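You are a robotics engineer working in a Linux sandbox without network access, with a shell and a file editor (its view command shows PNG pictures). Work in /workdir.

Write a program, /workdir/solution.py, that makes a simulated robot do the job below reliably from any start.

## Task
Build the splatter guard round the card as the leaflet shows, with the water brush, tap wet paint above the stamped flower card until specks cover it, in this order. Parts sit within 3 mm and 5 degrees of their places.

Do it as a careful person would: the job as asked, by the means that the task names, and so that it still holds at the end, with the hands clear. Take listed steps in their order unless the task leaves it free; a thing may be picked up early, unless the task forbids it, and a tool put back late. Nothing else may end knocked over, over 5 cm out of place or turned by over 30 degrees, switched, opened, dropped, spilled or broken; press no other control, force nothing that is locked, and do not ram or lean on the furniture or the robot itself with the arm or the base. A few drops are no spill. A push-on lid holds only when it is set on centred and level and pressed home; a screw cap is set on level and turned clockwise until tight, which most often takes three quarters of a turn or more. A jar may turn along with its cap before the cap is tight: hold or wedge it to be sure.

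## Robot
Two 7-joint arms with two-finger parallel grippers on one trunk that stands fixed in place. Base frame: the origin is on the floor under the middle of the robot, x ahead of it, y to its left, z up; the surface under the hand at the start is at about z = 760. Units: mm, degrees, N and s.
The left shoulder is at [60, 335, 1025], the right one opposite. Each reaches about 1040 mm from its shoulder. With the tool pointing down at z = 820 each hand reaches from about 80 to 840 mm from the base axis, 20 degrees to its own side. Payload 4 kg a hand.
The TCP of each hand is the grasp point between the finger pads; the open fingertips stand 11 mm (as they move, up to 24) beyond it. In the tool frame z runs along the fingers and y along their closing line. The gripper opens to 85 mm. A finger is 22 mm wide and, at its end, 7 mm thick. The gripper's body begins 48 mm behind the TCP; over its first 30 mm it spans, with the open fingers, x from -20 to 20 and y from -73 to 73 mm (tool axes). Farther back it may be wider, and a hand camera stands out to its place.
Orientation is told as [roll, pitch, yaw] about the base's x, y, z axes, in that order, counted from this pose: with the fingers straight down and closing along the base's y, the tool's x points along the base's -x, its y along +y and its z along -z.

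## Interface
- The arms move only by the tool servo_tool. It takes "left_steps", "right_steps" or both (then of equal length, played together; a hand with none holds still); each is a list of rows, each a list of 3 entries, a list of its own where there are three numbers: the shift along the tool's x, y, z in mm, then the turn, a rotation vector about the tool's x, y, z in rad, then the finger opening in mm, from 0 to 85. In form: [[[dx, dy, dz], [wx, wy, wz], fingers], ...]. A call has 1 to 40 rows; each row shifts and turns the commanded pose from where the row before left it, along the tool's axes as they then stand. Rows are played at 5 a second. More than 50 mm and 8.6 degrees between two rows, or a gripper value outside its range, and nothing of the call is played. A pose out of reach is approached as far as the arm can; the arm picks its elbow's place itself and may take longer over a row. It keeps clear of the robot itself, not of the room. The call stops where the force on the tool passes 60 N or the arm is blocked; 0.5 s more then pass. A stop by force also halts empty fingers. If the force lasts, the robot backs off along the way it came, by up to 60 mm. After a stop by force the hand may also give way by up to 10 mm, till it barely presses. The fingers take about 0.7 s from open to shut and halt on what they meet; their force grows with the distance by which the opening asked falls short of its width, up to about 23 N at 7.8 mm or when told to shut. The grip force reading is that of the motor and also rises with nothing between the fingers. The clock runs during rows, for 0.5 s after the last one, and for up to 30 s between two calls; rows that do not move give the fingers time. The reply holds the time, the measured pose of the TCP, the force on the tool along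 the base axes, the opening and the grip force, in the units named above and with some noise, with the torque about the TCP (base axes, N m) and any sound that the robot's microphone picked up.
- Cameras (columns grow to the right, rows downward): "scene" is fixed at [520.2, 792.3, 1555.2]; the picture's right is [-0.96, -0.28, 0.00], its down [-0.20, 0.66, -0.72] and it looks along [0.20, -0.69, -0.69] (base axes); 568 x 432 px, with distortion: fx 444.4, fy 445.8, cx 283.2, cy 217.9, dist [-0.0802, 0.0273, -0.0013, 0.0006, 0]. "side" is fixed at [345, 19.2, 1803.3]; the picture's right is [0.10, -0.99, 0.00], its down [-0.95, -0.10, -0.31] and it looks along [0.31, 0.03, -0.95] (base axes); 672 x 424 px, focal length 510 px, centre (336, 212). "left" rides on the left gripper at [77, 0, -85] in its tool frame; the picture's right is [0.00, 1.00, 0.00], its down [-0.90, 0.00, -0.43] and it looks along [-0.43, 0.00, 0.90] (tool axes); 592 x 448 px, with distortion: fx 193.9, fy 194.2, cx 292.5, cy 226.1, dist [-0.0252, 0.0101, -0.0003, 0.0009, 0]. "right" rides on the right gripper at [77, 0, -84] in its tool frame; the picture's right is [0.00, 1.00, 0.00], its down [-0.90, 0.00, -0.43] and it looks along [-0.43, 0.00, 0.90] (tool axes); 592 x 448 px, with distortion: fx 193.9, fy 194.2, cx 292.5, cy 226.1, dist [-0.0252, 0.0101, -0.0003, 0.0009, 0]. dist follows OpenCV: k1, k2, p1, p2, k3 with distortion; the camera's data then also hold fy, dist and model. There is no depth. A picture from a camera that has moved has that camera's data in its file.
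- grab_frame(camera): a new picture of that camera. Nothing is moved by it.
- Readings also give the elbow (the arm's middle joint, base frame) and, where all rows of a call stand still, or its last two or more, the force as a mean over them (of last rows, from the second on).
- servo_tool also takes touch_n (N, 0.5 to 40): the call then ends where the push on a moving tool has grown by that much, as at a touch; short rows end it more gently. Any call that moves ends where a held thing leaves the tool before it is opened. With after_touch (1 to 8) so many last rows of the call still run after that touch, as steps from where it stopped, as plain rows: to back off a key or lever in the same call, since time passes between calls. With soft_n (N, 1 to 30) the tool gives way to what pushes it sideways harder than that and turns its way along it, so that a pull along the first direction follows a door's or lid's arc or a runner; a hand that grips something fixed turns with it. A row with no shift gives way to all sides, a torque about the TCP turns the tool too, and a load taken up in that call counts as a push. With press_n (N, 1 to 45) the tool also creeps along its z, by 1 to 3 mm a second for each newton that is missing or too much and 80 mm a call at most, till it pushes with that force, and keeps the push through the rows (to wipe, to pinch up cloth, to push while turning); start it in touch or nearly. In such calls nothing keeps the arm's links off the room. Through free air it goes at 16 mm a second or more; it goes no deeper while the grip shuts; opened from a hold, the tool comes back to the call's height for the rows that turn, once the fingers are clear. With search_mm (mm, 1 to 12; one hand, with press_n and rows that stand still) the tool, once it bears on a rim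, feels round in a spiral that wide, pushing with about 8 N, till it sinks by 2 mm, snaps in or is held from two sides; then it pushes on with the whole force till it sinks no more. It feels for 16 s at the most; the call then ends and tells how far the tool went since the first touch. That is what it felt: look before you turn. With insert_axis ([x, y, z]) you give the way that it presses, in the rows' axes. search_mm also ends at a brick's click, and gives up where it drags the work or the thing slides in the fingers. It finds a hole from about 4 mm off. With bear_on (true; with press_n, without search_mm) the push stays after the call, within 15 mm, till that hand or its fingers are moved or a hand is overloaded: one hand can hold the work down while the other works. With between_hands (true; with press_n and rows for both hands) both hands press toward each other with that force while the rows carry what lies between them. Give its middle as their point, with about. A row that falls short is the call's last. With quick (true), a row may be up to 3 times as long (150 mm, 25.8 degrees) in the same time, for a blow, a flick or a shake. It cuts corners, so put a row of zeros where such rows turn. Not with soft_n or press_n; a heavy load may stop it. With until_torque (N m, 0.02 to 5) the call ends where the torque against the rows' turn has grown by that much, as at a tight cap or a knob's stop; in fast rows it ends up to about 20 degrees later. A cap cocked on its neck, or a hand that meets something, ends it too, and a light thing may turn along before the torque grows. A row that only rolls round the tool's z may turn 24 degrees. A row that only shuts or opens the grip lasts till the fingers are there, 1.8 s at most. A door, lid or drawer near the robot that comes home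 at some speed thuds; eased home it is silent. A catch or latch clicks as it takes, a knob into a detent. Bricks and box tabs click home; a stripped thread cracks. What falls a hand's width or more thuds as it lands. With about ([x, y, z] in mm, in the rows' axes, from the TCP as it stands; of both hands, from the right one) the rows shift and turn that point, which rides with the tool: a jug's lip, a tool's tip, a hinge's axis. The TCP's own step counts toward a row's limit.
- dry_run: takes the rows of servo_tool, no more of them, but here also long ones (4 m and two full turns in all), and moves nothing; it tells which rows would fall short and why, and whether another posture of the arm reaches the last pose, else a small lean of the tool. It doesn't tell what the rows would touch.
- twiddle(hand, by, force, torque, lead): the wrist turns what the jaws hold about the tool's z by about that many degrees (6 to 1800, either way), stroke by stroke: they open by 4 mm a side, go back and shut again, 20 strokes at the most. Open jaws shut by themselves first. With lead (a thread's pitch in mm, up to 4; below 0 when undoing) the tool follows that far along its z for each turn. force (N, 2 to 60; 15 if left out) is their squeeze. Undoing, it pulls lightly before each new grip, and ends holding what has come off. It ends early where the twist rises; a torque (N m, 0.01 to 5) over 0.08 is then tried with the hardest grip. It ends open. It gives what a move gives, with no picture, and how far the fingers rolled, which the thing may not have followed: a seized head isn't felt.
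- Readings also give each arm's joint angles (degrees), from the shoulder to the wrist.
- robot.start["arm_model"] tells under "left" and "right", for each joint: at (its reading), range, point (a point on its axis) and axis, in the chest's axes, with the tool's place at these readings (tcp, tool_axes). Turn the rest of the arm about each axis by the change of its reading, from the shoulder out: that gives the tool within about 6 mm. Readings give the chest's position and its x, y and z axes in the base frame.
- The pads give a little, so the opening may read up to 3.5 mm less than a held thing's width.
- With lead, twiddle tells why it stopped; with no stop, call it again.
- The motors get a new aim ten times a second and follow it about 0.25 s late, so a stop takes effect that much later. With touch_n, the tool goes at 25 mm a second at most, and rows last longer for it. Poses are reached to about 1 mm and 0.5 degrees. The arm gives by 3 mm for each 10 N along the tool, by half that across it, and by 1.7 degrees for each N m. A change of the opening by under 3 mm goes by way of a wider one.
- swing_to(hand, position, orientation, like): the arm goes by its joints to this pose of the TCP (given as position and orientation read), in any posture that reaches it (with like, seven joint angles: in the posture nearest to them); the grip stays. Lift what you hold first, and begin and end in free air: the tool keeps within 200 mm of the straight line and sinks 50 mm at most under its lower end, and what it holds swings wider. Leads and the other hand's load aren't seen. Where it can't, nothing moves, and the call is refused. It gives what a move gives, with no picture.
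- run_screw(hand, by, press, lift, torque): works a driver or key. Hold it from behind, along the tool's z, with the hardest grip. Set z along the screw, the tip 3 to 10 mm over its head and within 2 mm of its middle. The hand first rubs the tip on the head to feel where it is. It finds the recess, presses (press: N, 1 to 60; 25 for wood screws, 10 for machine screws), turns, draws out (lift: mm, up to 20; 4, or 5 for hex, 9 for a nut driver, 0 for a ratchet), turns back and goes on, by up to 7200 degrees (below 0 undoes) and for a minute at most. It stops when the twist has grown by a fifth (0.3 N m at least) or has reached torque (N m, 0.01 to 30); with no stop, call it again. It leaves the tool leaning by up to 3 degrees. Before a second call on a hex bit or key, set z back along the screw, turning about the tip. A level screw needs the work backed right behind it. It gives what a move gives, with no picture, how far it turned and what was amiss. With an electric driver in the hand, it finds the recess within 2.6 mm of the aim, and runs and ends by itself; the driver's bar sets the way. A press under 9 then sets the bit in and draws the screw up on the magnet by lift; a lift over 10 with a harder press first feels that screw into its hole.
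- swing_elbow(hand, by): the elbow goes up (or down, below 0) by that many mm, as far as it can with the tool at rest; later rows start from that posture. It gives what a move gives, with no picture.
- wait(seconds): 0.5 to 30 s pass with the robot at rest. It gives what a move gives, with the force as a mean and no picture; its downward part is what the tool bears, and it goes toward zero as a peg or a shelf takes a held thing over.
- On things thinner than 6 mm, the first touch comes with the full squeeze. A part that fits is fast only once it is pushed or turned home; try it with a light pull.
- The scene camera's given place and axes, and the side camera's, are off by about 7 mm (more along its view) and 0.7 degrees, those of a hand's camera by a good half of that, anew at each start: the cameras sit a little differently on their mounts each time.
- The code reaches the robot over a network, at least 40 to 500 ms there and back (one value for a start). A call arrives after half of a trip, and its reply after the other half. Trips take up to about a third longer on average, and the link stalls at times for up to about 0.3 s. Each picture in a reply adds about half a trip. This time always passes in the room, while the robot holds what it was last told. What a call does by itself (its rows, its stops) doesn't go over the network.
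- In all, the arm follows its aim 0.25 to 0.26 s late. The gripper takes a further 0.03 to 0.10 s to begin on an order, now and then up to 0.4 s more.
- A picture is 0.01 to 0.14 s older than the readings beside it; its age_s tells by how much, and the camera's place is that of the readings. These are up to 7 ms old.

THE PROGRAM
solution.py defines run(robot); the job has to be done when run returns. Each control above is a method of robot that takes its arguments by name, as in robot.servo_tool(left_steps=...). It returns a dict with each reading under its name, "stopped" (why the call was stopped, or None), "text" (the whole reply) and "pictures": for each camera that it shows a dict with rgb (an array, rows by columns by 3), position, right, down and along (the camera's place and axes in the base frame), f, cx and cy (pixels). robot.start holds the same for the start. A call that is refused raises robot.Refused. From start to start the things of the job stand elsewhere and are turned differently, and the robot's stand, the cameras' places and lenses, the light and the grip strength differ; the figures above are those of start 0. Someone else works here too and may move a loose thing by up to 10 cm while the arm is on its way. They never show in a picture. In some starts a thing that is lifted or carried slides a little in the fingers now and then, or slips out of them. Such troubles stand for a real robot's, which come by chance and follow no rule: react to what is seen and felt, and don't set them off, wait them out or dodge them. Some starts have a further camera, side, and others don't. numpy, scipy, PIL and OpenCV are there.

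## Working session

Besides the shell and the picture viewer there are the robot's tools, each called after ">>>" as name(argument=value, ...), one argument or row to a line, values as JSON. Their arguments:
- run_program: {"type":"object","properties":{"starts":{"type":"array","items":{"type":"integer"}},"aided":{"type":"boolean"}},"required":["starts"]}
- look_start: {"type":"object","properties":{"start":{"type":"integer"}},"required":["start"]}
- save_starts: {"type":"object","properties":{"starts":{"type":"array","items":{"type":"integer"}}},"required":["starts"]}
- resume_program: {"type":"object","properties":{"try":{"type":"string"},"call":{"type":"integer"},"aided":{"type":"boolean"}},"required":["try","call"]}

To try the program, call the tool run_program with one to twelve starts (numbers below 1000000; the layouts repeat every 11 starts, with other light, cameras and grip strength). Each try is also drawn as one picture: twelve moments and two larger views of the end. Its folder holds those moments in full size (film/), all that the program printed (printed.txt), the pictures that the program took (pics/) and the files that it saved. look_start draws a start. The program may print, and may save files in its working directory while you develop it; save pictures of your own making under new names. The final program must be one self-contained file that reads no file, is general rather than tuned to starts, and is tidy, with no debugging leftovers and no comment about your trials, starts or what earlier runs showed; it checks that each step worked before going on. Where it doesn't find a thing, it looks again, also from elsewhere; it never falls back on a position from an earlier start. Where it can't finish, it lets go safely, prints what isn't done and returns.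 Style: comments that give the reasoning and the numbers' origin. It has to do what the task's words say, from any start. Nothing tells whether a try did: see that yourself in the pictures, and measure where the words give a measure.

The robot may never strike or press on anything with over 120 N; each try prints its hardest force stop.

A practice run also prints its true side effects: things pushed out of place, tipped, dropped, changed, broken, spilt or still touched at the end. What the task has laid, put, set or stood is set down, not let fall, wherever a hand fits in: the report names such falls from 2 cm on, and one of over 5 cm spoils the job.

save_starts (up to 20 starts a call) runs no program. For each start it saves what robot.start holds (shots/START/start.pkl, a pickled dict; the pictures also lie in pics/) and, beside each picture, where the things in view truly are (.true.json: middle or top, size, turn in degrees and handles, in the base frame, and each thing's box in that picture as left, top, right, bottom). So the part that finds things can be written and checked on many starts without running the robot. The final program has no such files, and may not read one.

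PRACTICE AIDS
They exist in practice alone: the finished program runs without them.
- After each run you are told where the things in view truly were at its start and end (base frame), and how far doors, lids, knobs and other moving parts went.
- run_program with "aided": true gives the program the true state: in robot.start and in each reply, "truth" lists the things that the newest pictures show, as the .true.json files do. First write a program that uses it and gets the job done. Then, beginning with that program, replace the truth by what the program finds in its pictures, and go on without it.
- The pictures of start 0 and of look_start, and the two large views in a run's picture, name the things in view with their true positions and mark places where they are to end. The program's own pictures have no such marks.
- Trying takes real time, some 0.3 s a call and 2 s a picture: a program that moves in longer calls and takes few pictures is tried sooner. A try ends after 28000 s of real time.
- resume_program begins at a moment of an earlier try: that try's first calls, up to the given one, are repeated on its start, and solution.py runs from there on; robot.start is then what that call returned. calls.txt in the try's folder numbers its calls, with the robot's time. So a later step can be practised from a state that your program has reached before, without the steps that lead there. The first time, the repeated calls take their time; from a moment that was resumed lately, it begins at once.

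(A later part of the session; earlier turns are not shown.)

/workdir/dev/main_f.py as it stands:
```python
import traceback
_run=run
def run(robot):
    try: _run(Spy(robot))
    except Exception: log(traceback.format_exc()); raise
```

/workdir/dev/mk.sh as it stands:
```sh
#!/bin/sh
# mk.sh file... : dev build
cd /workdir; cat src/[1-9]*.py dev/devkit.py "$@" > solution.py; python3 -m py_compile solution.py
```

```bash
cd /workdir; cat src/60_bench.py
```

```text
# ---------------------------------------------------------------- handling things

SLIDE = 22      # how far a thing may slide in the fingers and still be held: the width of a pad


class Thing:
    """A shape at pose T: in the base frame, or in the tool frame of the hand that holds it."""

    def __init__(self, shape, T):
        self.shape, self.T = shape, T
        self.hand = self.grasp = None
        self.lost = False       # then T is only where it was last
        self.failures = 0


@functools.lru_cache(maxsize=None)
def hand_skin(opening):
    return skin(hand_boxes(opening, 2), 11.0)


def cheapest(costs, n):
    return sorted((c for c in costs if c[0] < 50), key=first)[:n]


def meeting(spot, clearance, left, right):
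    """Cost and pose of a thing at which the two hands can both have their grasp on it."""
    if any(gap(a.T @ shift(z=-back), hand_boxes(a.width + 16, 3), apply(b.T, hand_skin(b.width))) < clearance
           for back in (0, 35) for a, b in ((left, right), (right, left))):
        return np.inf, None
    # The hands point at each other across the robot's middle, and both a little ahead or down.
    own = jaws((0, 0, 0), left.T[:3, 2] + right.T[:3, 2] + 0.01 * left.T[:3, 0], right.T[:3, 2] - left.T[:3, 2])
    best = np.inf, None
    for pitch, roll, ahead in itertools.product((0, 30, 60), (-25, 0, 25), (0, 70)):
        H = shift(*spot) @ shift(ahead) @ turn(X, roll) @ jaws((0, 0, 0), slant(pitch), Y) @ inv(own)
        cost = strain("left", H @ left.T) + strain("right", H @ right.T) + ahead / 700
        cost += sum(10 * max((H @ g.T)[2, 2] + 0.2, 0) for g in (left, right))     # no hand from below
        best = min(best, (cost, H), key=first)
    return best


class Bench(Arms):
    """The arms among the things on the table."""

    def __init__(self, robot):
        super().__init__(robot)
        self.things = []
        self.home = self.board = None       # home: the rail's pose at the start
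        self.light = 11.4       # 1.6 short of the brush's width gives about 5 N

    def add(self, shape, T):
        self.things.append(Thing(shape, T))
        return self.things[-1]

    def where(self, thing):
        return self.measured(thing.hand) @ thing.T if thing.hand else thing.T

    def load(self, hand):
        return next((thing for thing in self.things if thing.hand == hand), None)

    def floor(self, place):
        if self.board and np.abs(apply(inv(self.board.T), place)[:2]).max() < 115:
            return BOARD_TOP
        x, y, _ = apply(inv(self.home), place)
        return MAT if x > -304 and y > -234 else TABLE

    def screens(self, *but):
        """What may hide a thing from a camera."""
        return [(self.where(t), t.shape.cores) for t in self.things
                if t not in but and not t.lost and t.shape not in (LEAFLET, CARD)]

    # ------------------------------------------------------------ keeping clear

    def obstacles(self, hand, *but, other_hand=True):
        clouds = [apply(self.where(t), t.shape.skin) for t in self.things
                  if t not in but and not t.lost and t.shape is not CARD and (t.hand is None or t.hand != hand and other_hand)]
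        if other_hand:
            clouds.append(apply(self.aim[OTHER[hand]], hand_skin(round(self.opening(OTHER[hand])))))
        return np.vstack(clouds)

    def room(self, T, opening, points, load=None, slide=SLIDE):
        bodies = [(T, hand_boxes(round(opening)))]
        if load:        # as it hangs, and as it would after a slide down the pads
            bodies += [(T @ shift(-k * T[2, 0], 0, -k * T[2, 2]) @ load.T, load.shape.boxes) for k in (0, slide)]
        return min(min(gap(U, boxes, points), lowest(U, boxes) - self.floor(U[:3, 3])) for U, boxes in bodies)

    def route(self, hand, goal):
        """The lowest way to the goal that stays 15 clear of everything, or as clear as its ends are."""
        start, points, load = self.aim[hand], self.obstacles(hand), self.load(hand)
        opening = self.opening(hand) if load else self.order[hand]
        ends = [(T[:3, 3], self.room(T, opening, points, load)) for T in (start, goal)]
        best = -np.inf, None
        for up, back in ((None, 0), (0, 0), (30, 0), (60, 0), (30, 80), (100, 0), (100, 80), (60, 160), (150, 0), (150, 160)):
            way = [goal]
            if up is not None:
                top, near = max(start[2, 3], goal[2, 3]) + up, max(start[0, 3], goal[0, 3]) - back
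                way = [shift(min(near - T[0, 3], 0), 0, top - T[2, 3]) @ T for T in (start, goal)] + way
            spare = np.inf
            for T, _, _ in self.path(hand, way, 25, 8)[1:]:
                need = min([15] + [room - 1 + 0.1 * np.linalg.norm(T[:3, 3] - at) for at, room in ends])
                spare = min(spare, self.room(T, opening, points, load) - need, 3 - min(strain(hand, T), 10))
                if spare <= best[0]:
                    break
            best = max(best, (spare, way), key=first)
            if spare >= 0:
                break
        log("  tight route", hand, best[0]) if best[0] < 0 else None
        if best[0] < -12:
            raise Trouble(f"the {hand} hand has no clear way")
        return best[1]

    def move(self, hand, *way, **options):
        """A move that nothing should stop."""
        stopped = self.go(hand, *way, **options)
        self.check_holds()
        if stopped:
            raise Trouble(f"the {hand} hand was stopped: {stopped}")

    def check_holds(self):
        for hand in OTHER:
            thing = self.load(hand)
            if thing and (self.opening(hand) < 1 or self.last[hand + "_finger_force"] < 1.2):
                thing.T, thing.hand, thing.lost = self.where(thing), None, True
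                self.go(hand, self.order[hand] + 6)
                raise Trouble(f"the {thing.shape.name} left the {hand} hand")

    def travel(self, hand, goal, opening=None):
        """The arm picks its own elbow, which can wander down to the table or run a joint to its end."""
        for remedy in (None, self.raise_elbow, self.park):
            if remedy:
                remedy(hand)
            self.move(hand, *self.route(hand, goal), *([] if opening is None else [opening]), *REST)
            if max(apart(goal, self.measured(hand))) < 6:
                if self.last[hand + "_elbow"][2] < TABLE + 280:
                    self.raise_elbow(hand)
                return
        raise Trouble(f"the {hand} arm does not reach")

    def standpoint(self, hand, poses, opening, clearance):
        """The first of the poses that is clear and easy for the arm, else the easiest clear one, else None."""
        points, load = self.obstacles(hand), self.load(hand)
        for T in sorted(poses, key=lambda T: max(strain(hand, T), 0.6)):
            if strain(hand, T) < 1.3 and self.room(T, opening, points, load) > clearance:
                return T
        return None

    def park(self, hand):
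        """To free air on the hand's own side, where the arm can swing back to its usual posture."""
        spot = tool((450, 480 * np.sign(SHOULDER[hand][1]), 1000), 10, 0, np.clip(self.twist[hand], -60, 60))
        self.move(hand, *self.route(hand, spot), HOLD)
        self.untangle(hand)

    def make_way(self, hand):
        if self.aim[hand][1, 3] * np.sign(SHOULDER[hand][1]) < 400:
            self.park(hand)

    def settle(self, hand, goal, tolerance=0.7):
        """Each move ends a little off, so repeat it until the fingers stand evenly round the goal."""
        for _ in range(4):
            off = np.abs(apply(inv(goal), self.measured(hand)[:3, 3]))
            if off[1] < tolerance and off.max() < 2 * tolerance:
                break
            self.move(hand, goal, *REST)

    # ------------------------------------------------------------ choosing grasps

    def fitness(self, hand, T, grasp, points, lift):
        """The cost of standing at T with this grasp, coming in along the fingers and going up; inf if it can't."""
        if T[2, 2] > 0.05:
            return np.inf
        height = min(lowest(T, hand_boxes(w)) for w in (grasp.width, grasp.opening)) - self.floor(apply(T, 15 * Z))
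        cost = max(strain(hand, T), strain(hand, shift(z=lift) @ T)) if height > 0.5 else np.inf
        if cost > 1.3:
            return np.inf
        boxes = hand_boxes(grasp.opening, 3)
        room = min(gap(T @ shift(z=-back), boxes, points) for back in (0, 25, 55))
        return cost + max(8 - room, 0) / 5 + max(5 - height, 0) / 5 if room > 1 else np.inf

    def pick_cost(self, hand, thing, grasp, points):
        """Where other things stand close, the fingers go in less wide open."""
        best = np.inf, grasp
        for play, extra in ((7, 0.8), (11, 0.3), (16, 0)):
            grasp = grasp._replace(opening=min(grasp.width + play, 85))
            cost = self.fitness(hand, thing.T @ grasp.T, grasp, points, 60) + grasp.cost + extra
            if cost >= best[0]:
                break
            best = cost, grasp
        return best

    def meeting(self, thing, taker, grasp, held, clearance=6, height=880):
        """Things change hands low and near where they were picked up, but never over the guard."""
        spot = 500, np.clip(self.where(thing)[1, 3] - 20, -150, self.home[1, 3] - 170), height
        return meeting(spot, clearance, **{taker: grasp, OTHER[taker]: held})

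    def offer(self, thing, taker, grasp):
        """Hold the thing out to the other hand."""
        held, points = thing.grasp._replace(T=inv(thing.T)), self.obstacles(taker, other_hand=False)
        for height in range(860, 1000, 20):
            H = self.meeting(thing, taker, grasp, held, 2, height)[1]
            if H is None:
                raise Trouble(f"the {thing.shape.name} sits badly in the hand")
            if min(self.room(H @ held.T, held.opening, points, thing), self.room(H @ grasp.T, grasp.opening, points)) > 20:
                break
        self.make_way(taker)
        self.travel(thing.hand, H @ held.T)

    def plan(self, thing, ends, last):
        """The cheapest chain of (hand, grasp) that leaves the thing in the hand `last`.

        `ends` gives the cost of each grasp for what is to be done next.
        """
        every, other = GRASPS[thing.shape], OTHER[last]
        starts = {hand: [] for hand in OTHER}
        if thing.hand:
            starts[thing.hand] = [(0.0, thing.grasp._replace(T=inv(thing.T), plain=inv(thing.T)))]
        else:
            points = self.obstacles(last, thing, other_hand=False)
            points = points[points[:, 2] > min(self.floor(thing.T[:3, 3]), lowest(thing.T, thing.shape.boxes) + 1) + 0.5]
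            starts = {hand: cheapest([self.pick_cost(hand, thing, g, points) for g in every], 150) for hand in OTHER}
        plains = {id(g.plain): g for g in every + [g for _, g in starts[last] if thing.hand]}
        final = {key: ends(g) for key, g in plains.items()}
        finals = cheapest([(final[id(g.plain)] + g.cost, g) for g in every if not g.feel], 48)
        best = min([(cost + final[id(g.plain)], [g]) for cost, g in starts[last]] + [(12.0, [])], key=first)

        def hand_over(best, chains):
            for cost, chain in sorted([(a + b + 1.5, [*chain, end]) for a, chain in chains for b, end in finals], key=first):
                if cost < best[0]:
                    best = min(best, (cost + self.meeting(thing, last, chain[-1], chain[-2])[0], chain), key=first)
            return best

        best = hand_over(best, [(cost, [g]) for cost, g in starts[other]])
        for cost, g in starts[last][:4] if best[0] > 6 else []:
            best = hand_over(best, cheapest([(cost + 1.5 + m.cost + self.meeting(thing, other, m, g)[0], [g, m]) for m in every if not m.feel], 8))
        if not best[1]:
            if not thing.hand:
                self.drag_clear(thing)
            raise Trouble(f"no hand can get at the {thing.shape.name}")
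        log("plan", thing.shape.name, best[0], [(brief(g.T), g.opening) for g in best[1]])
        chain = [g._replace(plain=g.T) for g in best[1][:-1]] + best[1][-1:]      # only the last grasp renames
        return list(zip((last, other, last)[-len(chain):], chain))[bool(thing.hand):]

    # ------------------------------------------------------------ measuring things again

    def confirm(self, thing, pictures):
        """Measure a thing that lies still, or learn that someone has moved it."""
        # Moved along its length, it would still fit by its long edges.
        length = thing.shape.boxes[:, 1, 0].max()
        moved = [thing.T @ shift(x) for x in 8 * np.arange(-length // 8, length // 8 + 1)]
        T, score = refit(thing.shape, thing.T, moved, pictures, (2, 2, 0.2, 0.1, 0.1, 2), self.screens(thing))
        if score < 0.45:
            thing.lost = True
            raise Trouble(f"the {thing.shape.name} is not where it was")
        thing.T = T

    def inspect(self, thing, pictures):
        """Measure a held thing: it can slide over the pads and pivot between them."""
        hand = self.measured(thing.hand)
        # Held by two edges, it can also rock; the pads' faces keep anything else square.
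        rocks = thing.grasp.width > 50 or thing.grasp.width == 26
        freedom = (1, 0.1, 1, 1 if rocks else 0.1, 1, 0.1)
        # Rival poses, in steps of 7 mm and 7 degrees: first the likely ones, then all.
        likely = [(x, 0, z, 0, a, 0) for x, z, a in itertools.product((-1, 0, 1), repeat=3)]
        likely += [(*(-k * unit(hand[2, :3] * (1, 0, 1))), 0, 0, 0) for k in (2, 3, 4)]
        likely += [(0, 0, 0, k, 0, 0) for k in (-3, -2, -1, 1, 2, 3) if rocks]
        for steps in (likely, itertools.product(range(-2, 3), [0], range(-2, 4), [0], range(-4, 5), [0])):
            slid = [hand @ shift(z=12) @ nudge(7 * np.array(step)) @ shift(z=-12) @ thing.T for step in steps]
            T, score = refit(thing.shape, self.where(thing), slid, pictures, freedom, self.screens(thing), hand[:3, :3])
            if score > (0.35 if thing.shape is BRUSH else 0.58):    # the brush's clear barrel shows few edges
                break
        if score < 0.3:
            raise Trouble(f"the {thing.shape.name} can't be made out in the {thing.hand} hand")
        # The fingers hide most of a post, so it is known better from where it stood.
        if thing.shape is not POST or max(apart(T, self.where(thing))) > 1.2:
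            thing.T = inv(hand) @ T

    # ------------------------------------------------------------ taking hold and letting go

    def pinch(self, hand):
        """Hold the brush with about 5.5 N: much more pumps water from its barrel, less lets it creep out.

        The left hand sets this by feel. The right one, which holds the stiff head, need not.
        """
        for _ in range(4):
            self.move(hand, 15, self.light - 0.5 * (hand == "right"), *REST)
            excess = self.last[hand + "_finger_force"] - 5.5
            log("  pinch", hand, self.light, excess + 5.5, self.opening(hand))
            if abs(excess) < 1 or excess < -4.3 or hand == "right":
                break
            self.light = float(np.clip(self.light + excess / 5, 10.6, 11.8))
        return excess > -4.3

    def grip(self, hand, thing, grasp, *parting):
        """Close the fingers, which stand round the thing, and open those of the hand that had it."""
        giver, T = thing.hand, self.where(thing) @ grasp.T
        self.settle(hand, T)
        if grasp.feel:      # nearly shut first, as the fingertips swing down while they close
            self.move(hand, grasp.width + 6)
            self.touch(hand, 9 * T[:3, 2], 2)
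        stood = self.measured(hand)
        if thing.shape is BRUSH:
            self.move(hand, 19)     # by steps, as the pads' impact also pumps
            held = self.pinch(hand)
        else:
            self.go(hand, 0, 0)
            held = max(grasp.width - 4.5, 1) < self.opening(hand) < grasp.width + (6 if giver else 3.5)
        if not held:
            thing.lost = giver is None
            raise Trouble(f"the fingers missed the {thing.shape.name}")
        # The pads centre and square the thing; along them it stays as it stood.
        thing.T = nudge(as_nudge(inv(stood) @ T) * [1, 0, 1, 0, 1, 0]) @ inv(grasp.plain)
        thing.hand, thing.grasp = hand, grasp
        if giver:
            self.move(giver, *parting, min(self.opening(giver) + 16, 85), HOLD)

    def take(self, hand, thing, grasp):
        """Come in along the fingers and grip a thing that lies still or is held out by the other hand."""
        giver = thing.hand
        self.travel(hand, self.where(thing) @ grasp.T @ shift(z=-55), grasp.opening)
        expected = self.where(thing)
        if giver:
            self.inspect(thing, [self.look(hand), self.look(giver)])
        else:
            self.confirm(thing, [self.look(hand)])
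        if max(apart(expected, self.where(thing))) > 8:
            raise Trouble(f"the {thing.shape.name} has shifted, so the grasp is to be chosen anew")
        T = self.where(thing) @ grasp.T
        self.move(hand, T @ shift(z=-40), step=12)
        if self.go(hand, T, *REST, step=5, touch_n=8) and apart(T, self.measured(hand))[0] > 3:
            thing.lost = giver is None
            raise Trouble(f"the fingers met something on their way to the {thing.shape.name}")
        self.grip(hand, thing, grasp)
        if giver:
            self.move(giver, self.aim[giver] @ shift(z=-70), step=15)

    def lift(self, hand):
        """Straight up, until the load is out of any slot or groove even if it slides."""
        thing, points = self.load(hand), self.obstacles(hand, other_hand=False)
        free = (up for up in range(20, 80, 10) if gap(shift(z=up) @ self.where(thing), thing.shape.boxes, points) > 4)
        self.move(hand, shift(z=next(free, 80) + SLIDE) @ self.aim[hand], step=8)

    def fetch(self, thing, ends, last="left", lift=True):
        """Get the thing into the hand `last`, by way of the other one if need be."""
        for hand in OTHER:
            if self.last[hand + "_joint angles"][5] < -25:      # a wrist bent upward may come down the wrong way round
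                self.park(hand)
        for hand, grasp in self.plan(thing, ends, last):
            if thing.hand:
                self.offer(thing, hand, grasp)
                self.take(hand, thing, grasp)
            else:
                self.make_way(OTHER[hand])
                self.take(hand, thing, grasp)
                if lift or hand != last:
                    self.lift(hand)

    def release(self, hand):
        thing = self.load(hand)
        thing.T, thing.hand = self.where(thing), None
        self.move(hand, min(thing.grasp.width + 16, 85), HOLD, self.aim[hand] @ shift(z=-50), *REST, step=12)

    def set_down(self, hand, T):
        """Lower the load from above the pose T until the table takes it, and let go."""
        thing = self.load(hand)
        self.travel(hand, shift(z=SLIDE + 15) @ T @ inv(thing.T))
        with contextlib.suppress(Trouble):
            self.inspect(thing, [self.look(hand)])
        self.move(hand, shift(z=10) @ T @ inv(thing.T), HOLD, step=8)
        self.touch(hand, (0, 0, -12), 2.5)
        self.check_holds()
        self.release(hand)

    # ------------------------------------------------------------ after a mishap

    def back_off(self):
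        """Get both hands into free air: an empty one back along its fingers, then a full one straight up."""
        for hand in sorted(OTHER, key=lambda hand: bool(self.load(hand))):
            self.resync(hand)
            with contextlib.suppress(Trouble):
                if self.room(self.aim[hand], self.opening(hand), self.obstacles(hand), self.load(hand)) > 25:
                    continue
                if self.load(hand):
                    self.lift(hand)
                else:
                    opening = min(max(self.order[hand], self.opening(hand) + 6), 85)
                    self.move(hand, opening, HOLD, self.aim[hand] @ shift(z=-55), step=12)

    def drag(self, thing, motions, opening=0):
        """Press the fingertips on a thing and draw it along, by the first of the motions that a hand has room for."""
        own, points = apply(thing.T, thing.shape.skin), self.obstacles("left", thing, other_hand=False)
        tops = [p for p in own[::5] if own[np.linalg.norm((own - p)[:, :2], axis=1) < 14, 2].max() < p[2] + 5]
        length = thing.shape.skin[:, 0].max()
        spots = [min(tops, key=lambda p: np.linalg.norm(p - apply(thing.T, k * length * X) - 10 * Z)) for k in (0, -0.4, 0.4, -0.8, 0.8)]
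        thing.lost = True
        for motion, spot, twist, hand in itertools.product(motions, spots, range(-90, 90, 15), OTHER):
            T = tool(spot + fingertip(opening) * Z, twist=wrap(heading(thing.T[:3, 0]) + twist, 180))
            way = [shift(z=50) @ T, T, shift(*(motion @ T - T)[:3, 3] / 2) @ T, motion @ T]
            if all(strain(hand, U) < 1.2 and gap(U, hand_boxes(opening, 3), points) > 3 for U in way):
                log("drag", thing.shape.name, hand, brief(T), brief(motion @ T))
                self.make_way(OTHER[hand])
                self.travel(hand, way[0], opening)
                self.move(hand, shift(z=12) @ T, HOLD, step=10)
                if self.touch(hand, (0, 0, -18), 2):
                    self.go(hand, motion @ self.aim[hand], step=5, swing=3, press_n=3)      # under what slides the mat
                    self.resync(hand)
                self.move(hand, shift(z=60) @ self.aim[hand], step=10)
                return

    def drag_clear(self, thing):
        """Draw a thing that is hemmed in 70 mm along, where it runs into least and ends up most in the open."""
        points, boxes = self.obstacles("left", thing, other_hand=False), thing.shape.boxes
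        points = points[(points[:, 2] > lowest(thing.T, boxes) + 2) & inside(thing.T, boxes, points, 110)]

        def cost(way):
            met = np.any([inside(shift(*(far * way)) @ thing.T, boxes, points) for far in np.arange(6, 70, 2.5)], 0)
            return 5 * met.sum() + inside(shift(*(70 * way)) @ thing.T, boxes, points, 35).sum()

        ways = [bearing(heading(thing.T[:3, 0]) + a) for a in range(0, 360, 30)]
        self.drag(thing, [shift(*(70 * way)) for way in sorted(ways, key=cost) if thing.T[0, 3] + 70 * way[0] > 400][:5])

    def put_aside(self, hand):
        """Set the load down as it hangs, on a free spot near the robot, to be found and taken anew."""
        thing, points = self.load(hand), self.obstacles(hand, other_hand=False)
        self.make_way(OTHER[hand])
        poses = []
        for x, y, tilt, twist in itertools.product((430, 380, 500), range(-300, 301, 100), (0, 30, 60), (0, 90, -90)):
            T = tool((x, y, 0), tilt, twist, twist)
            T[2, 3] = self.floor(T[:3, 3]) - min(lowest(T @ thing.T, thing.shape.boxes), lowest(T, hand_boxes(0)) - 4)
            room = min(gap(T, hand_boxes(85), points), gap(T @ thing.T, thing.shape.boxes, points))
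            poses.append((40 - room + 20 * strain(hand, T) + 0.5 * (T @ thing.T)[2, 3], T @ thing.T))
        self.set_down(hand, min(poses, key=first)[1])
        thing.lost = True

    def stand_clear(self):
        """End with both hands empty and away from the work."""
        if not self.things:     # they haven't come near the table yet
            return
        self.back_off()
        for hand in OTHER:
            with contextlib.suppress(Trouble, self.robot.Refused):
                if self.load(hand):
                    self.put_aside(hand)
                if self.room(self.aim[hand], self.opening(hand), self.obstacles(hand)) < 35:
                    self.park(hand)
```

```bash
cd /workdir; cat src/80_paint.py dev/devkit.py dev/l.sh dev/m.sh; dev/mk.sh dev/main_f.py
```

```text
# ---------------------------------------------------------------- spattering the card

# The knocks work the brush down across the pads, so it starts 3 above their middle.
PEN = jaws(tips_at((0, 0, -3), X, 13), X, -Y)
ASIDE = (-40, 125)      # from the card's middle: where a drop from the brush does no harm
TIP = 107.0         # the tuft's end in the brush's frame
# The arms follow rows at 5 a second by about half, so rows of 82 mm each way
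# just carry the brush's head from one open finger to the other.
STROKE = 41 * np.array([0.5, -1, 1, -1, 1, -1, 1, -1, 1, -0.4, 0, 0, 0])
# The card is judged in 6 by 3 cells, each 34 by 26.
CELLS = plane_grid(34 * np.arange(-2.5, 3), 26 * np.arange(-1, 2), 0)[..., :2]
ENOUGH, ENOUGH_EACH = 160, 4


def on_brush(T):
    return Grasp(T, 13, 29, 0, T, True)


def fork(x):
    """The right hand round the brush's head, one finger above it and one below."""
    return jaws((x, 0, 0), Y, -Z) @ shift(z=4)


def nozzle_shift(B, picture):
    """How far the brush stands out beyond pose B, by where its black nozzle ends in the pale or red tuft."""
    xs = np.arange(-25, 25, 0.5)
    # The nozzle is only 4 thick, so five lines side by side are searched; on each, 11 mm before a place and 5 after it.
    lines = plane_grid(93.5 + xs, np.arange(-2, 3), 0)[:, :, None, [0, 2, 1]] + np.outer(np.arange(-10.5, 5), X)
    red = sample(picture.map("log"), picture.project(apply(B, lines)))[..., 0]
    before, after = red[..., :11].mean(2), red[..., 11:].mean(2)
    best = np.unravel_index((after - 2 * before).argmax(), before.shape)
    log("  nozzle", xs[best[0]], after[best] - before[best])
    return xs[best[0]] if after[best] - before[best] > 0.3 else 0.0


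def spray(aim):
    """The specks to expect in each cell from one round of taps: some 25, in a cloud a little right of the tip."""
    return 6 * np.exp(-0.5 * (((CELLS - aim - (-3, -12)) / (26, 21)) ** 2).sum(-1))


class Painter(Builder):
    """The left hand holds the brush like a pen and taps its head between the open fingers of the right."""

    def __init__(self, robot):
        super().__init__(robot)
        self.specks = np.zeros(CELLS.shape[:2])
        self.loads = 0
        self.dip_depth = 0.0

    def card_frame(self):
        return level(*self.card.T[:2, 3], MAT + 0.4, heading(self.rail.T[:3, 0]))

    def dab(self, x, height):
        """The left hand's pose with the tuft over the pink paint."""
        tip = apply(self.palette.T, (x - 11, 27, 0))
        return shift(*tip[:2], MAT + height) @ turn(Y, 50) @ shift(-TIP) @ inv(self.brush.T)

    def load_brush(self):
        """Rub the wet tuft in the paint, whose top is about 6 above the mat."""
        self.confirm(self.palette, [self.look("left")])
        rub = [self.dab(x, 5 - self.dip_depth) for x in (-2.5, 2.5) * 6]
        self.move("left", self.dab(0, 27), HOLD, *rub, self.dab(0, 50), step=10)
        self.loads += 1

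    def hands_at(self, B, at=67, stroke=0.0):
        return {"left": B @ shift(z=stroke) @ inv(self.brush.T), "right": B @ shift(z=-stroke) @ fork(at)}

    def tapping_pose(self, aim):
        """The brush with its tip over the aim, as low as the guard lets the hands swing.

        Its heading suits both wrists; pitch and roll lean the stroke 20 degrees
        toward the back panel, so that paint flung upward stays within the guard.
        """
        points = self.obstacles("left", other_hand=False)
        for height in range(130, 230, 5):
            B = self.card_frame() @ level(*aim, height, -55) @ turn(Y, 11) @ turn(X, -16) @ shift(-TIP)
            ends = [self.hands_at(B, stroke=s) for s in (STROKE.min(), STROKE.max())]
            if all(self.room(T["left"], 13, points, self.brush, 0) > 5 and self.room(T["right"], 85, points) > 5 for T in ends):
                break
        log("  tap pose", aim, height)
        return B

    def into_fork(self, B):
        goals = self.hands_at(B)
        moves = [("right", goals["right"] @ shift(z=-90), 85), ("left", goals["left"])]
        leftward = goals["left"][1, 3] > self.aim["left"][1, 3]
        for move in moves[::-1] if leftward else moves:     # so that the arms don't cross
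            self.travel(*move)
        self.move("right", goals["right"], *REST)

    def move_both(self, poses, **options):
        stopped = self.go_both({hand: [T[hand] for T in poses] + REST for hand in OTHER}, **options)
        self.check_holds()
        if stopped or any(max(apart(poses[-1][hand], self.measured(hand))) > 6 for hand in OTHER):
            raise Trouble(f"the hands were held up: {stopped or 'out of reach'}")

    def carry_to(self, B, at=67):
        """Both hands together, in equal short steps so that the head stays between the fingers."""
        now = self.where(self.brush)
        n = int(apart(now, B)[0] // 25) + 1
        self.move_both([self.hands_at(shift(*(1 - k / n) * (now - B)[:3, 3]) @ B, at) for k in range(1, n + 1)])

    def creep(self):
        """How far the brush has slid back along the pads, and down across them."""
        pictures = [self.look(hand) for hand in OTHER]
        self.inspect(self.brush, pictures)
        self.brush.T = self.brush.T @ shift(nozzle_shift(self.where(self.brush), pictures[1]))
        back, _, down = (inv(self.brush.T) - PEN)[:3, 3]
        log("  crept", back, down, "TRUE", true_brush(self), self.last["left_finger_force"])
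        return back, down

    def regrip(self, squeeze):
        """The right hand holds the head while the left grips anew, after a squeeze that wets the tuft if asked."""
        self.carry_to(self.tapping_pose(ASIDE), 58)
        self.grip("right", self.brush, on_brush(fork(58)), *([0, HOLD, HOLD] if squeeze else []))
        self.move("left", self.where(self.brush) @ PEN, *REST, step=5)
        self.grip("left", self.brush, on_brush(PEN))
        self.move("right", 85, *REST)
        self.creep()

    def tap(self, aim):
        B = self.tapping_pose(aim)
        self.carry_to(B)
        self.move_both([self.hands_at(B, stroke=s) for s in STROKE], quick=True, step=149)

    def count_specks(self):
        """Specks in each cell, from a close look through the guard's open end; hidden parts count pro rata."""
        frame = self.card_frame()
        views = [frame @ tool((-112, 0, height), tilt, toward, toward)
                 for height in (40, 60, 90) for tilt, toward in ((30, 0), (35, 20), (40, 25), (40, 45))]
        T = self.standpoint("right", views, 0, 8)
        if T is None:
            raise Trouble("there is no view of the card")
        self.travel("right", T)
        picture = self.look("right")
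        grid = apply(frame, plane_grid(np.arange(-102, 102, 0.5), np.arange(-39, 39, 0.5), 0))
        at = picture.project(grid)
        plan = np.log(np.maximum(sample(picture.balanced(), at, cv2.INTER_CUBIC), 1) + 6)
        red, green, _ = cv2.split(cv2.GaussianBlur(plan, (0, 0), 0.8))
        # Pink wider than 4 mm is the flower or a blot. A speck is a small spot that lacks green but not red.
        pink = (red - green > np.median(red - green) + 0.1).astype(np.uint8)
        hidden = (cv2.morphologyEx(pink, cv2.MORPH_OPEN, np.ones((9, 9), np.uint8)) > 0) | ~picture.shows(at)
        for U, boxes in self.screens():
            hidden |= ray_hits(apply(inv(U), picture.place), apply(inv(U), grid.reshape(-1, 3)), boxes).reshape(hidden.shape)
        free = ~ndimage.maximum_filter(hidden, 13)
        depth = hollow(green, 13) - 0.8 * hollow(red, 13)
        peaks = free & (depth > 0.035) & (depth == ndimage.maximum_filter(depth, 5))
        counts, shares = (image.reshape(6, 68, 3, 52).sum((1, 3)) for image in (peaks, free / (68 * 52)))
        log_specks(self, picture, frame, grid[peaks], counts, shares)
        return np.where(shares > 0.3, counts / np.maximum(shares, 0.6), np.maximum(counts, min(counts.mean(), ENOUGH_EACH)))

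    def covered(self):
        return self.specks.sum() >= ENOUGH and self.specks.min() >= ENOUGH_EACH

    def spatter(self):
        """One load of paint lasts two rounds of taps; each is aimed where the card has fewest specks."""
        self.fetch(self.brush, lambda g: 0 if g.final and g.plain[2, 0] > 0 else np.inf)
        aims = list(itertools.product(range(-80, 81, 10), range(-16, 33, 8)))
        self.into_fork(self.tapping_pose(ASIDE))
        self.creep()
        while True:
            log("===== load", self.loads); save(self, "load")
            self.regrip(squeeze=True)
            self.move("right", self.aim["right"] @ shift(z=-90), 0)
            self.travel("left", self.dab(0, 60))
            if self.loads:
                before, self.specks = self.specks.sum(), self.count_specks()
                if self.covered() or self.loads >= 7:
                    return
                if self.specks.sum() < before + 10:     # the tuft took up no paint
                    self.dip_depth = min(self.dip_depth + 1.5, 4.5)
            self.load_brush()
            expected = self.specks
            for first_round in (True, False):
                aim = max(aims, key=lambda aim: np.log(expected + spray(aim) + 1).sum())
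                expected = expected + spray(aim)
                if first_round:
                    self.into_fork(self.tapping_pose(aim))
                self.tap(aim)
                back, down = self.creep()
                if first_round and (abs(back) > 8 or not -3 < down < 6):    # at 17 down it would fall
                    self.regrip(squeeze=False)

    def put_back(self, place):
        points = self.obstacles("right", self.brush, other_hand=False)
        self.fetch(self.brush, lambda g: np.inf if g.final else self.fitness("right", place @ g.plain, g, points, 40), "right")
        self.set_down("right", place)
        self.confirm(self.brush, [self.look("right")])

    def paint(self):
        place = level(*self.brush.T[:3, 3], heading(self.brush.T[:3, 0]))
        self.persist(self.spatter)
        log("===== put back"); save(self, "put")
        self.persist(self.put_back, place)
        if not self.covered():
            print("Not done in full: some of the card still has few specks.")

# ==== development only ====
import pickle, time, os
np.set_printoptions(precision=2, suppress=True, linewidth=200)
_LOG = open('log.txt', 'w', buffering=1)
def log(*a):
    print(*[np.round(x, 2) if isinstance(x, float) else x for x in a], file=_LOG)
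def brief(T):
    return f"{np.round(T[:3,3],1)} rpy{np.round(Rotation.from_matrix(T[:3,:3]).as_euler('xyz',degrees=True),1)}"
class Spy:
    """logs calls, keeps pictures and the newest truth"""
    def __init__(s, robot):
        s.r, s.start, s.Refused, s.n, s.truth = robot, robot.start, robot.Refused, 0, robot.start.get('truth')
        s.seen = {}; s.read = robot.start; s.c0 = time.process_time()
    def __getattr__(s, name):
        def call(**kw):
            cpu = time.process_time() - s.c0
            r = getattr(s.r, name)(**kw); s.n += 1
            s.truth = r.get('truth', s.truth)
            for nm in {t['name'] for t in s.truth or []}: s.seen[nm]=[t for t in s.truth if t['name']==nm]
            if 't' in r:
                s.read = r
                hs = [h for h in OTHER if h + '_steps' in kw or kw.get('hand') == h] or ['left']
                extra = {k: str(v)[:75 if k=='stopped' else 200] for k, v in r.items() if not k.startswith(('stopped in', 'left_', 'right_', 'chest', 'left joints', 'right joints')) and k not in ('text', 't', 'truth', 'pictures') and v}
                log(f"#{s.n+BASE} t{r['t']}", name if name != 'servo_tool' else '', *[f"{h[0].upper()}{len(kw.get(h+'_steps',[]))} {r[h+'_position']} F{r[h+'_force']} w{r[h+'_gripper_width']}" + (f" q{np.round(r[h+'_joint angles']).astype(int).tolist()} e{r[h+'_elbow'][2]:.0f}" if len(kw.get(h+'_steps',[]))>7 and 'touch_n' not in kw else '') for h in hs], {k: (np.round(np.array(v,float),2).tolist()) for k, v in kw.items() if 'steps' not in k and k!='hand'} or '', extra or '', f'cpu{cpu:.1f}' if cpu > 1 else '')
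            elif name == 'grab_frame':
                pickle.dump(dict(r, read={k: v for k, v in s.read.items() if k not in ('pictures', 'truth')}), open(f'p{s.n+BASE:03d}.pkl', 'wb'))
                log(f"#{s.n+BASE} pic {kw['camera']}", f'cpu{cpu:.1f}' if cpu > 1 else '')
            elif 'fall short' in r['text']: log(f'#{s.n}', r['text'])
            s.c0 = time.process_time()
            return r
        return call
    def true(s, word):
        return [(t['centre'], t.get('yaw'), t.get('tilt'), t.get('foot_top_z'), t.get('now')) for t in s.truth or [] if word in t['name']]
def save(s,name):
    ix=lambda t: None if t is None else s.things.index(t)
    pickle.dump(dict(eyes={h:(e.mount,e.gain) for h,e in s.eyes.items()},things=[dict(vars(t),shape=t.shape.name,grasp=t.grasp and tuple(t.grasp)) for t in s.things],
        refs={k:ix(v) for k,v in vars(s).items() if isinstance(v,Thing)},placed={k:ix(t) for k,t in s.placed.items()},
        rest={k:v for k,v in vars(s).items() if k not in ('robot','last','eyes','things','placed') and not isinstance(v,Thing)},read={k:v for k,v in s.last.items() if k not in('pictures','truth')}),open(f'{name}_{s.robot.n+BASE}.state','wb')); log('SAVED',name,'call',s.robot.n+BASE)
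def restore(s,f):
    global BASE
    BASE=int(f.split('_')[-1][:-6])
    d=pickle.load(open(f,'rb')); sh={x.name:x for x in globals().values() if isinstance(x,Shape)}
    for h,e in s.eyes.items(): e.mount,e.gain=d['eyes'][h]
    for v in d['things']:
        t=s.add(None,None); vars(t).update(v,shape=sh[v['shape']],grasp=v['grasp'] and Grasp(*v['grasp']))
    vars(s).update(d['rest']); vars(s).update({k:s.things[i] for k,i in d['refs'].items()}); s.placed={k:s.things[i] for k,i in d['placed'].items()}
BASE=0
def true_error(s,name):
    tr=getattr(s.robot,'seen',{}); w={POST:'post',SHORT:'short',LONG:'long',BRACE:'brace',ROD:'rod'}[STEPS[name][0]]
    r=tr.get('green guard rail'); c=[t for k,v in tr.items() if w in k for t in v]
    if not(r and c): return ''
    R=level(*r[0]['centre'][:2],777,r[0]['yaw']+90); e=[(apply(inv(R),t['centre'])-PLACES[name][:3,3]-[0,0,1.5*(w=='post')],t['yaw'],t.get('tilt')) for t in c]
    return *min(e,key=lambda x:np.linalg.norm(x[0])),r[0]['centre']
def true_brush(s):
    g=lambda n:[np.array(x['centre']) for x in s.robot.truth or [] if x['name']==n]
    b,f=g('water brush'),g('water brush tuft') or g('water brush head')
    if not(b and f): return ''
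    L=inv(s.where(s.brush)); return apply(L,b[0]),apply(L,f[0])
_OLD=np.zeros((0,3))
def log_specks(s,p,frame,pts,counts,shares):
    global _OLD
    now=apply(inv(frame),pts); new=[q for q in now if not len(_OLD) or np.linalg.norm(_OLD-q,axis=1).min()>1.5]; _OLD=np.vstack([_OLD,*new])
    G=apply(frame,plane_grid(np.arange(125,-125,-.4),np.arange(85,-85,-.4),0))
    cv2.imwrite(f'card{s.robot.n+BASE:03d}.png',np.clip(sample(p.balanced(),p.project(G),cv2.INTER_CUBIC),0,255).astype(np.uint8)[...,::-1])
    log('  specks',len(now),'new',len(new),'x',np.histogram(np.reshape(new,(-1,3))[:,0],12,(-102,102))[0],'y',np.histogram(np.reshape(new,(-1,3))[:,1],6,(-39,39))[0],'cells',counts.T.tolist(),'shares',(shares.T*9.9).astype(int).tolist())
def true_thing(s,shape):
    w=shape.name.split()[0]
    return 'TRUE',[(t['centre'],t.get('yaw'),t.get('tilt')) for k,v in getattr(s.robot,'seen',{}).items() if w in k and 'cover' not in k for t in v]
#!/bin/sh
# last log, without plain calls
d=${D:-$(ls -d /workdir/runs/*/ | tail -1)}
grep -v "^#[0-9]* pic" $d/log.txt | grep "^[^#]\|stopped\|press_n\|sound\|reach\|short" | sed "s/'stopped': 'stopped in row \([0-9]*\) (\([a-z]*\) hand): the force on the tool changed[^']*'/touch row \1/" | cut -c1-${1:-230}
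#!/bin/sh
# m.sh run from-pattern [width]: the story of a try
sed -n "/$2/,\$p" /workdir/runs/$1*/log.txt | grep -v " pic \|^  File\|^    \|SAVED\|guard \[\|right sees\|lined up\|  down\|^search\|^tumbled\|peck\|=====" | grep "^[^#]\|stopped\|'touch_n': 2" | sed "s/array//g;s/  */ /g;s/\.0\([],]\)/\1/g;s/'stopped': 'stopped in row \([0-9]*\) (\([a-z]*\) hand): the \([a-z]*\)[^']*'/\3 \1/" | cut -c1-${3:-170}
```

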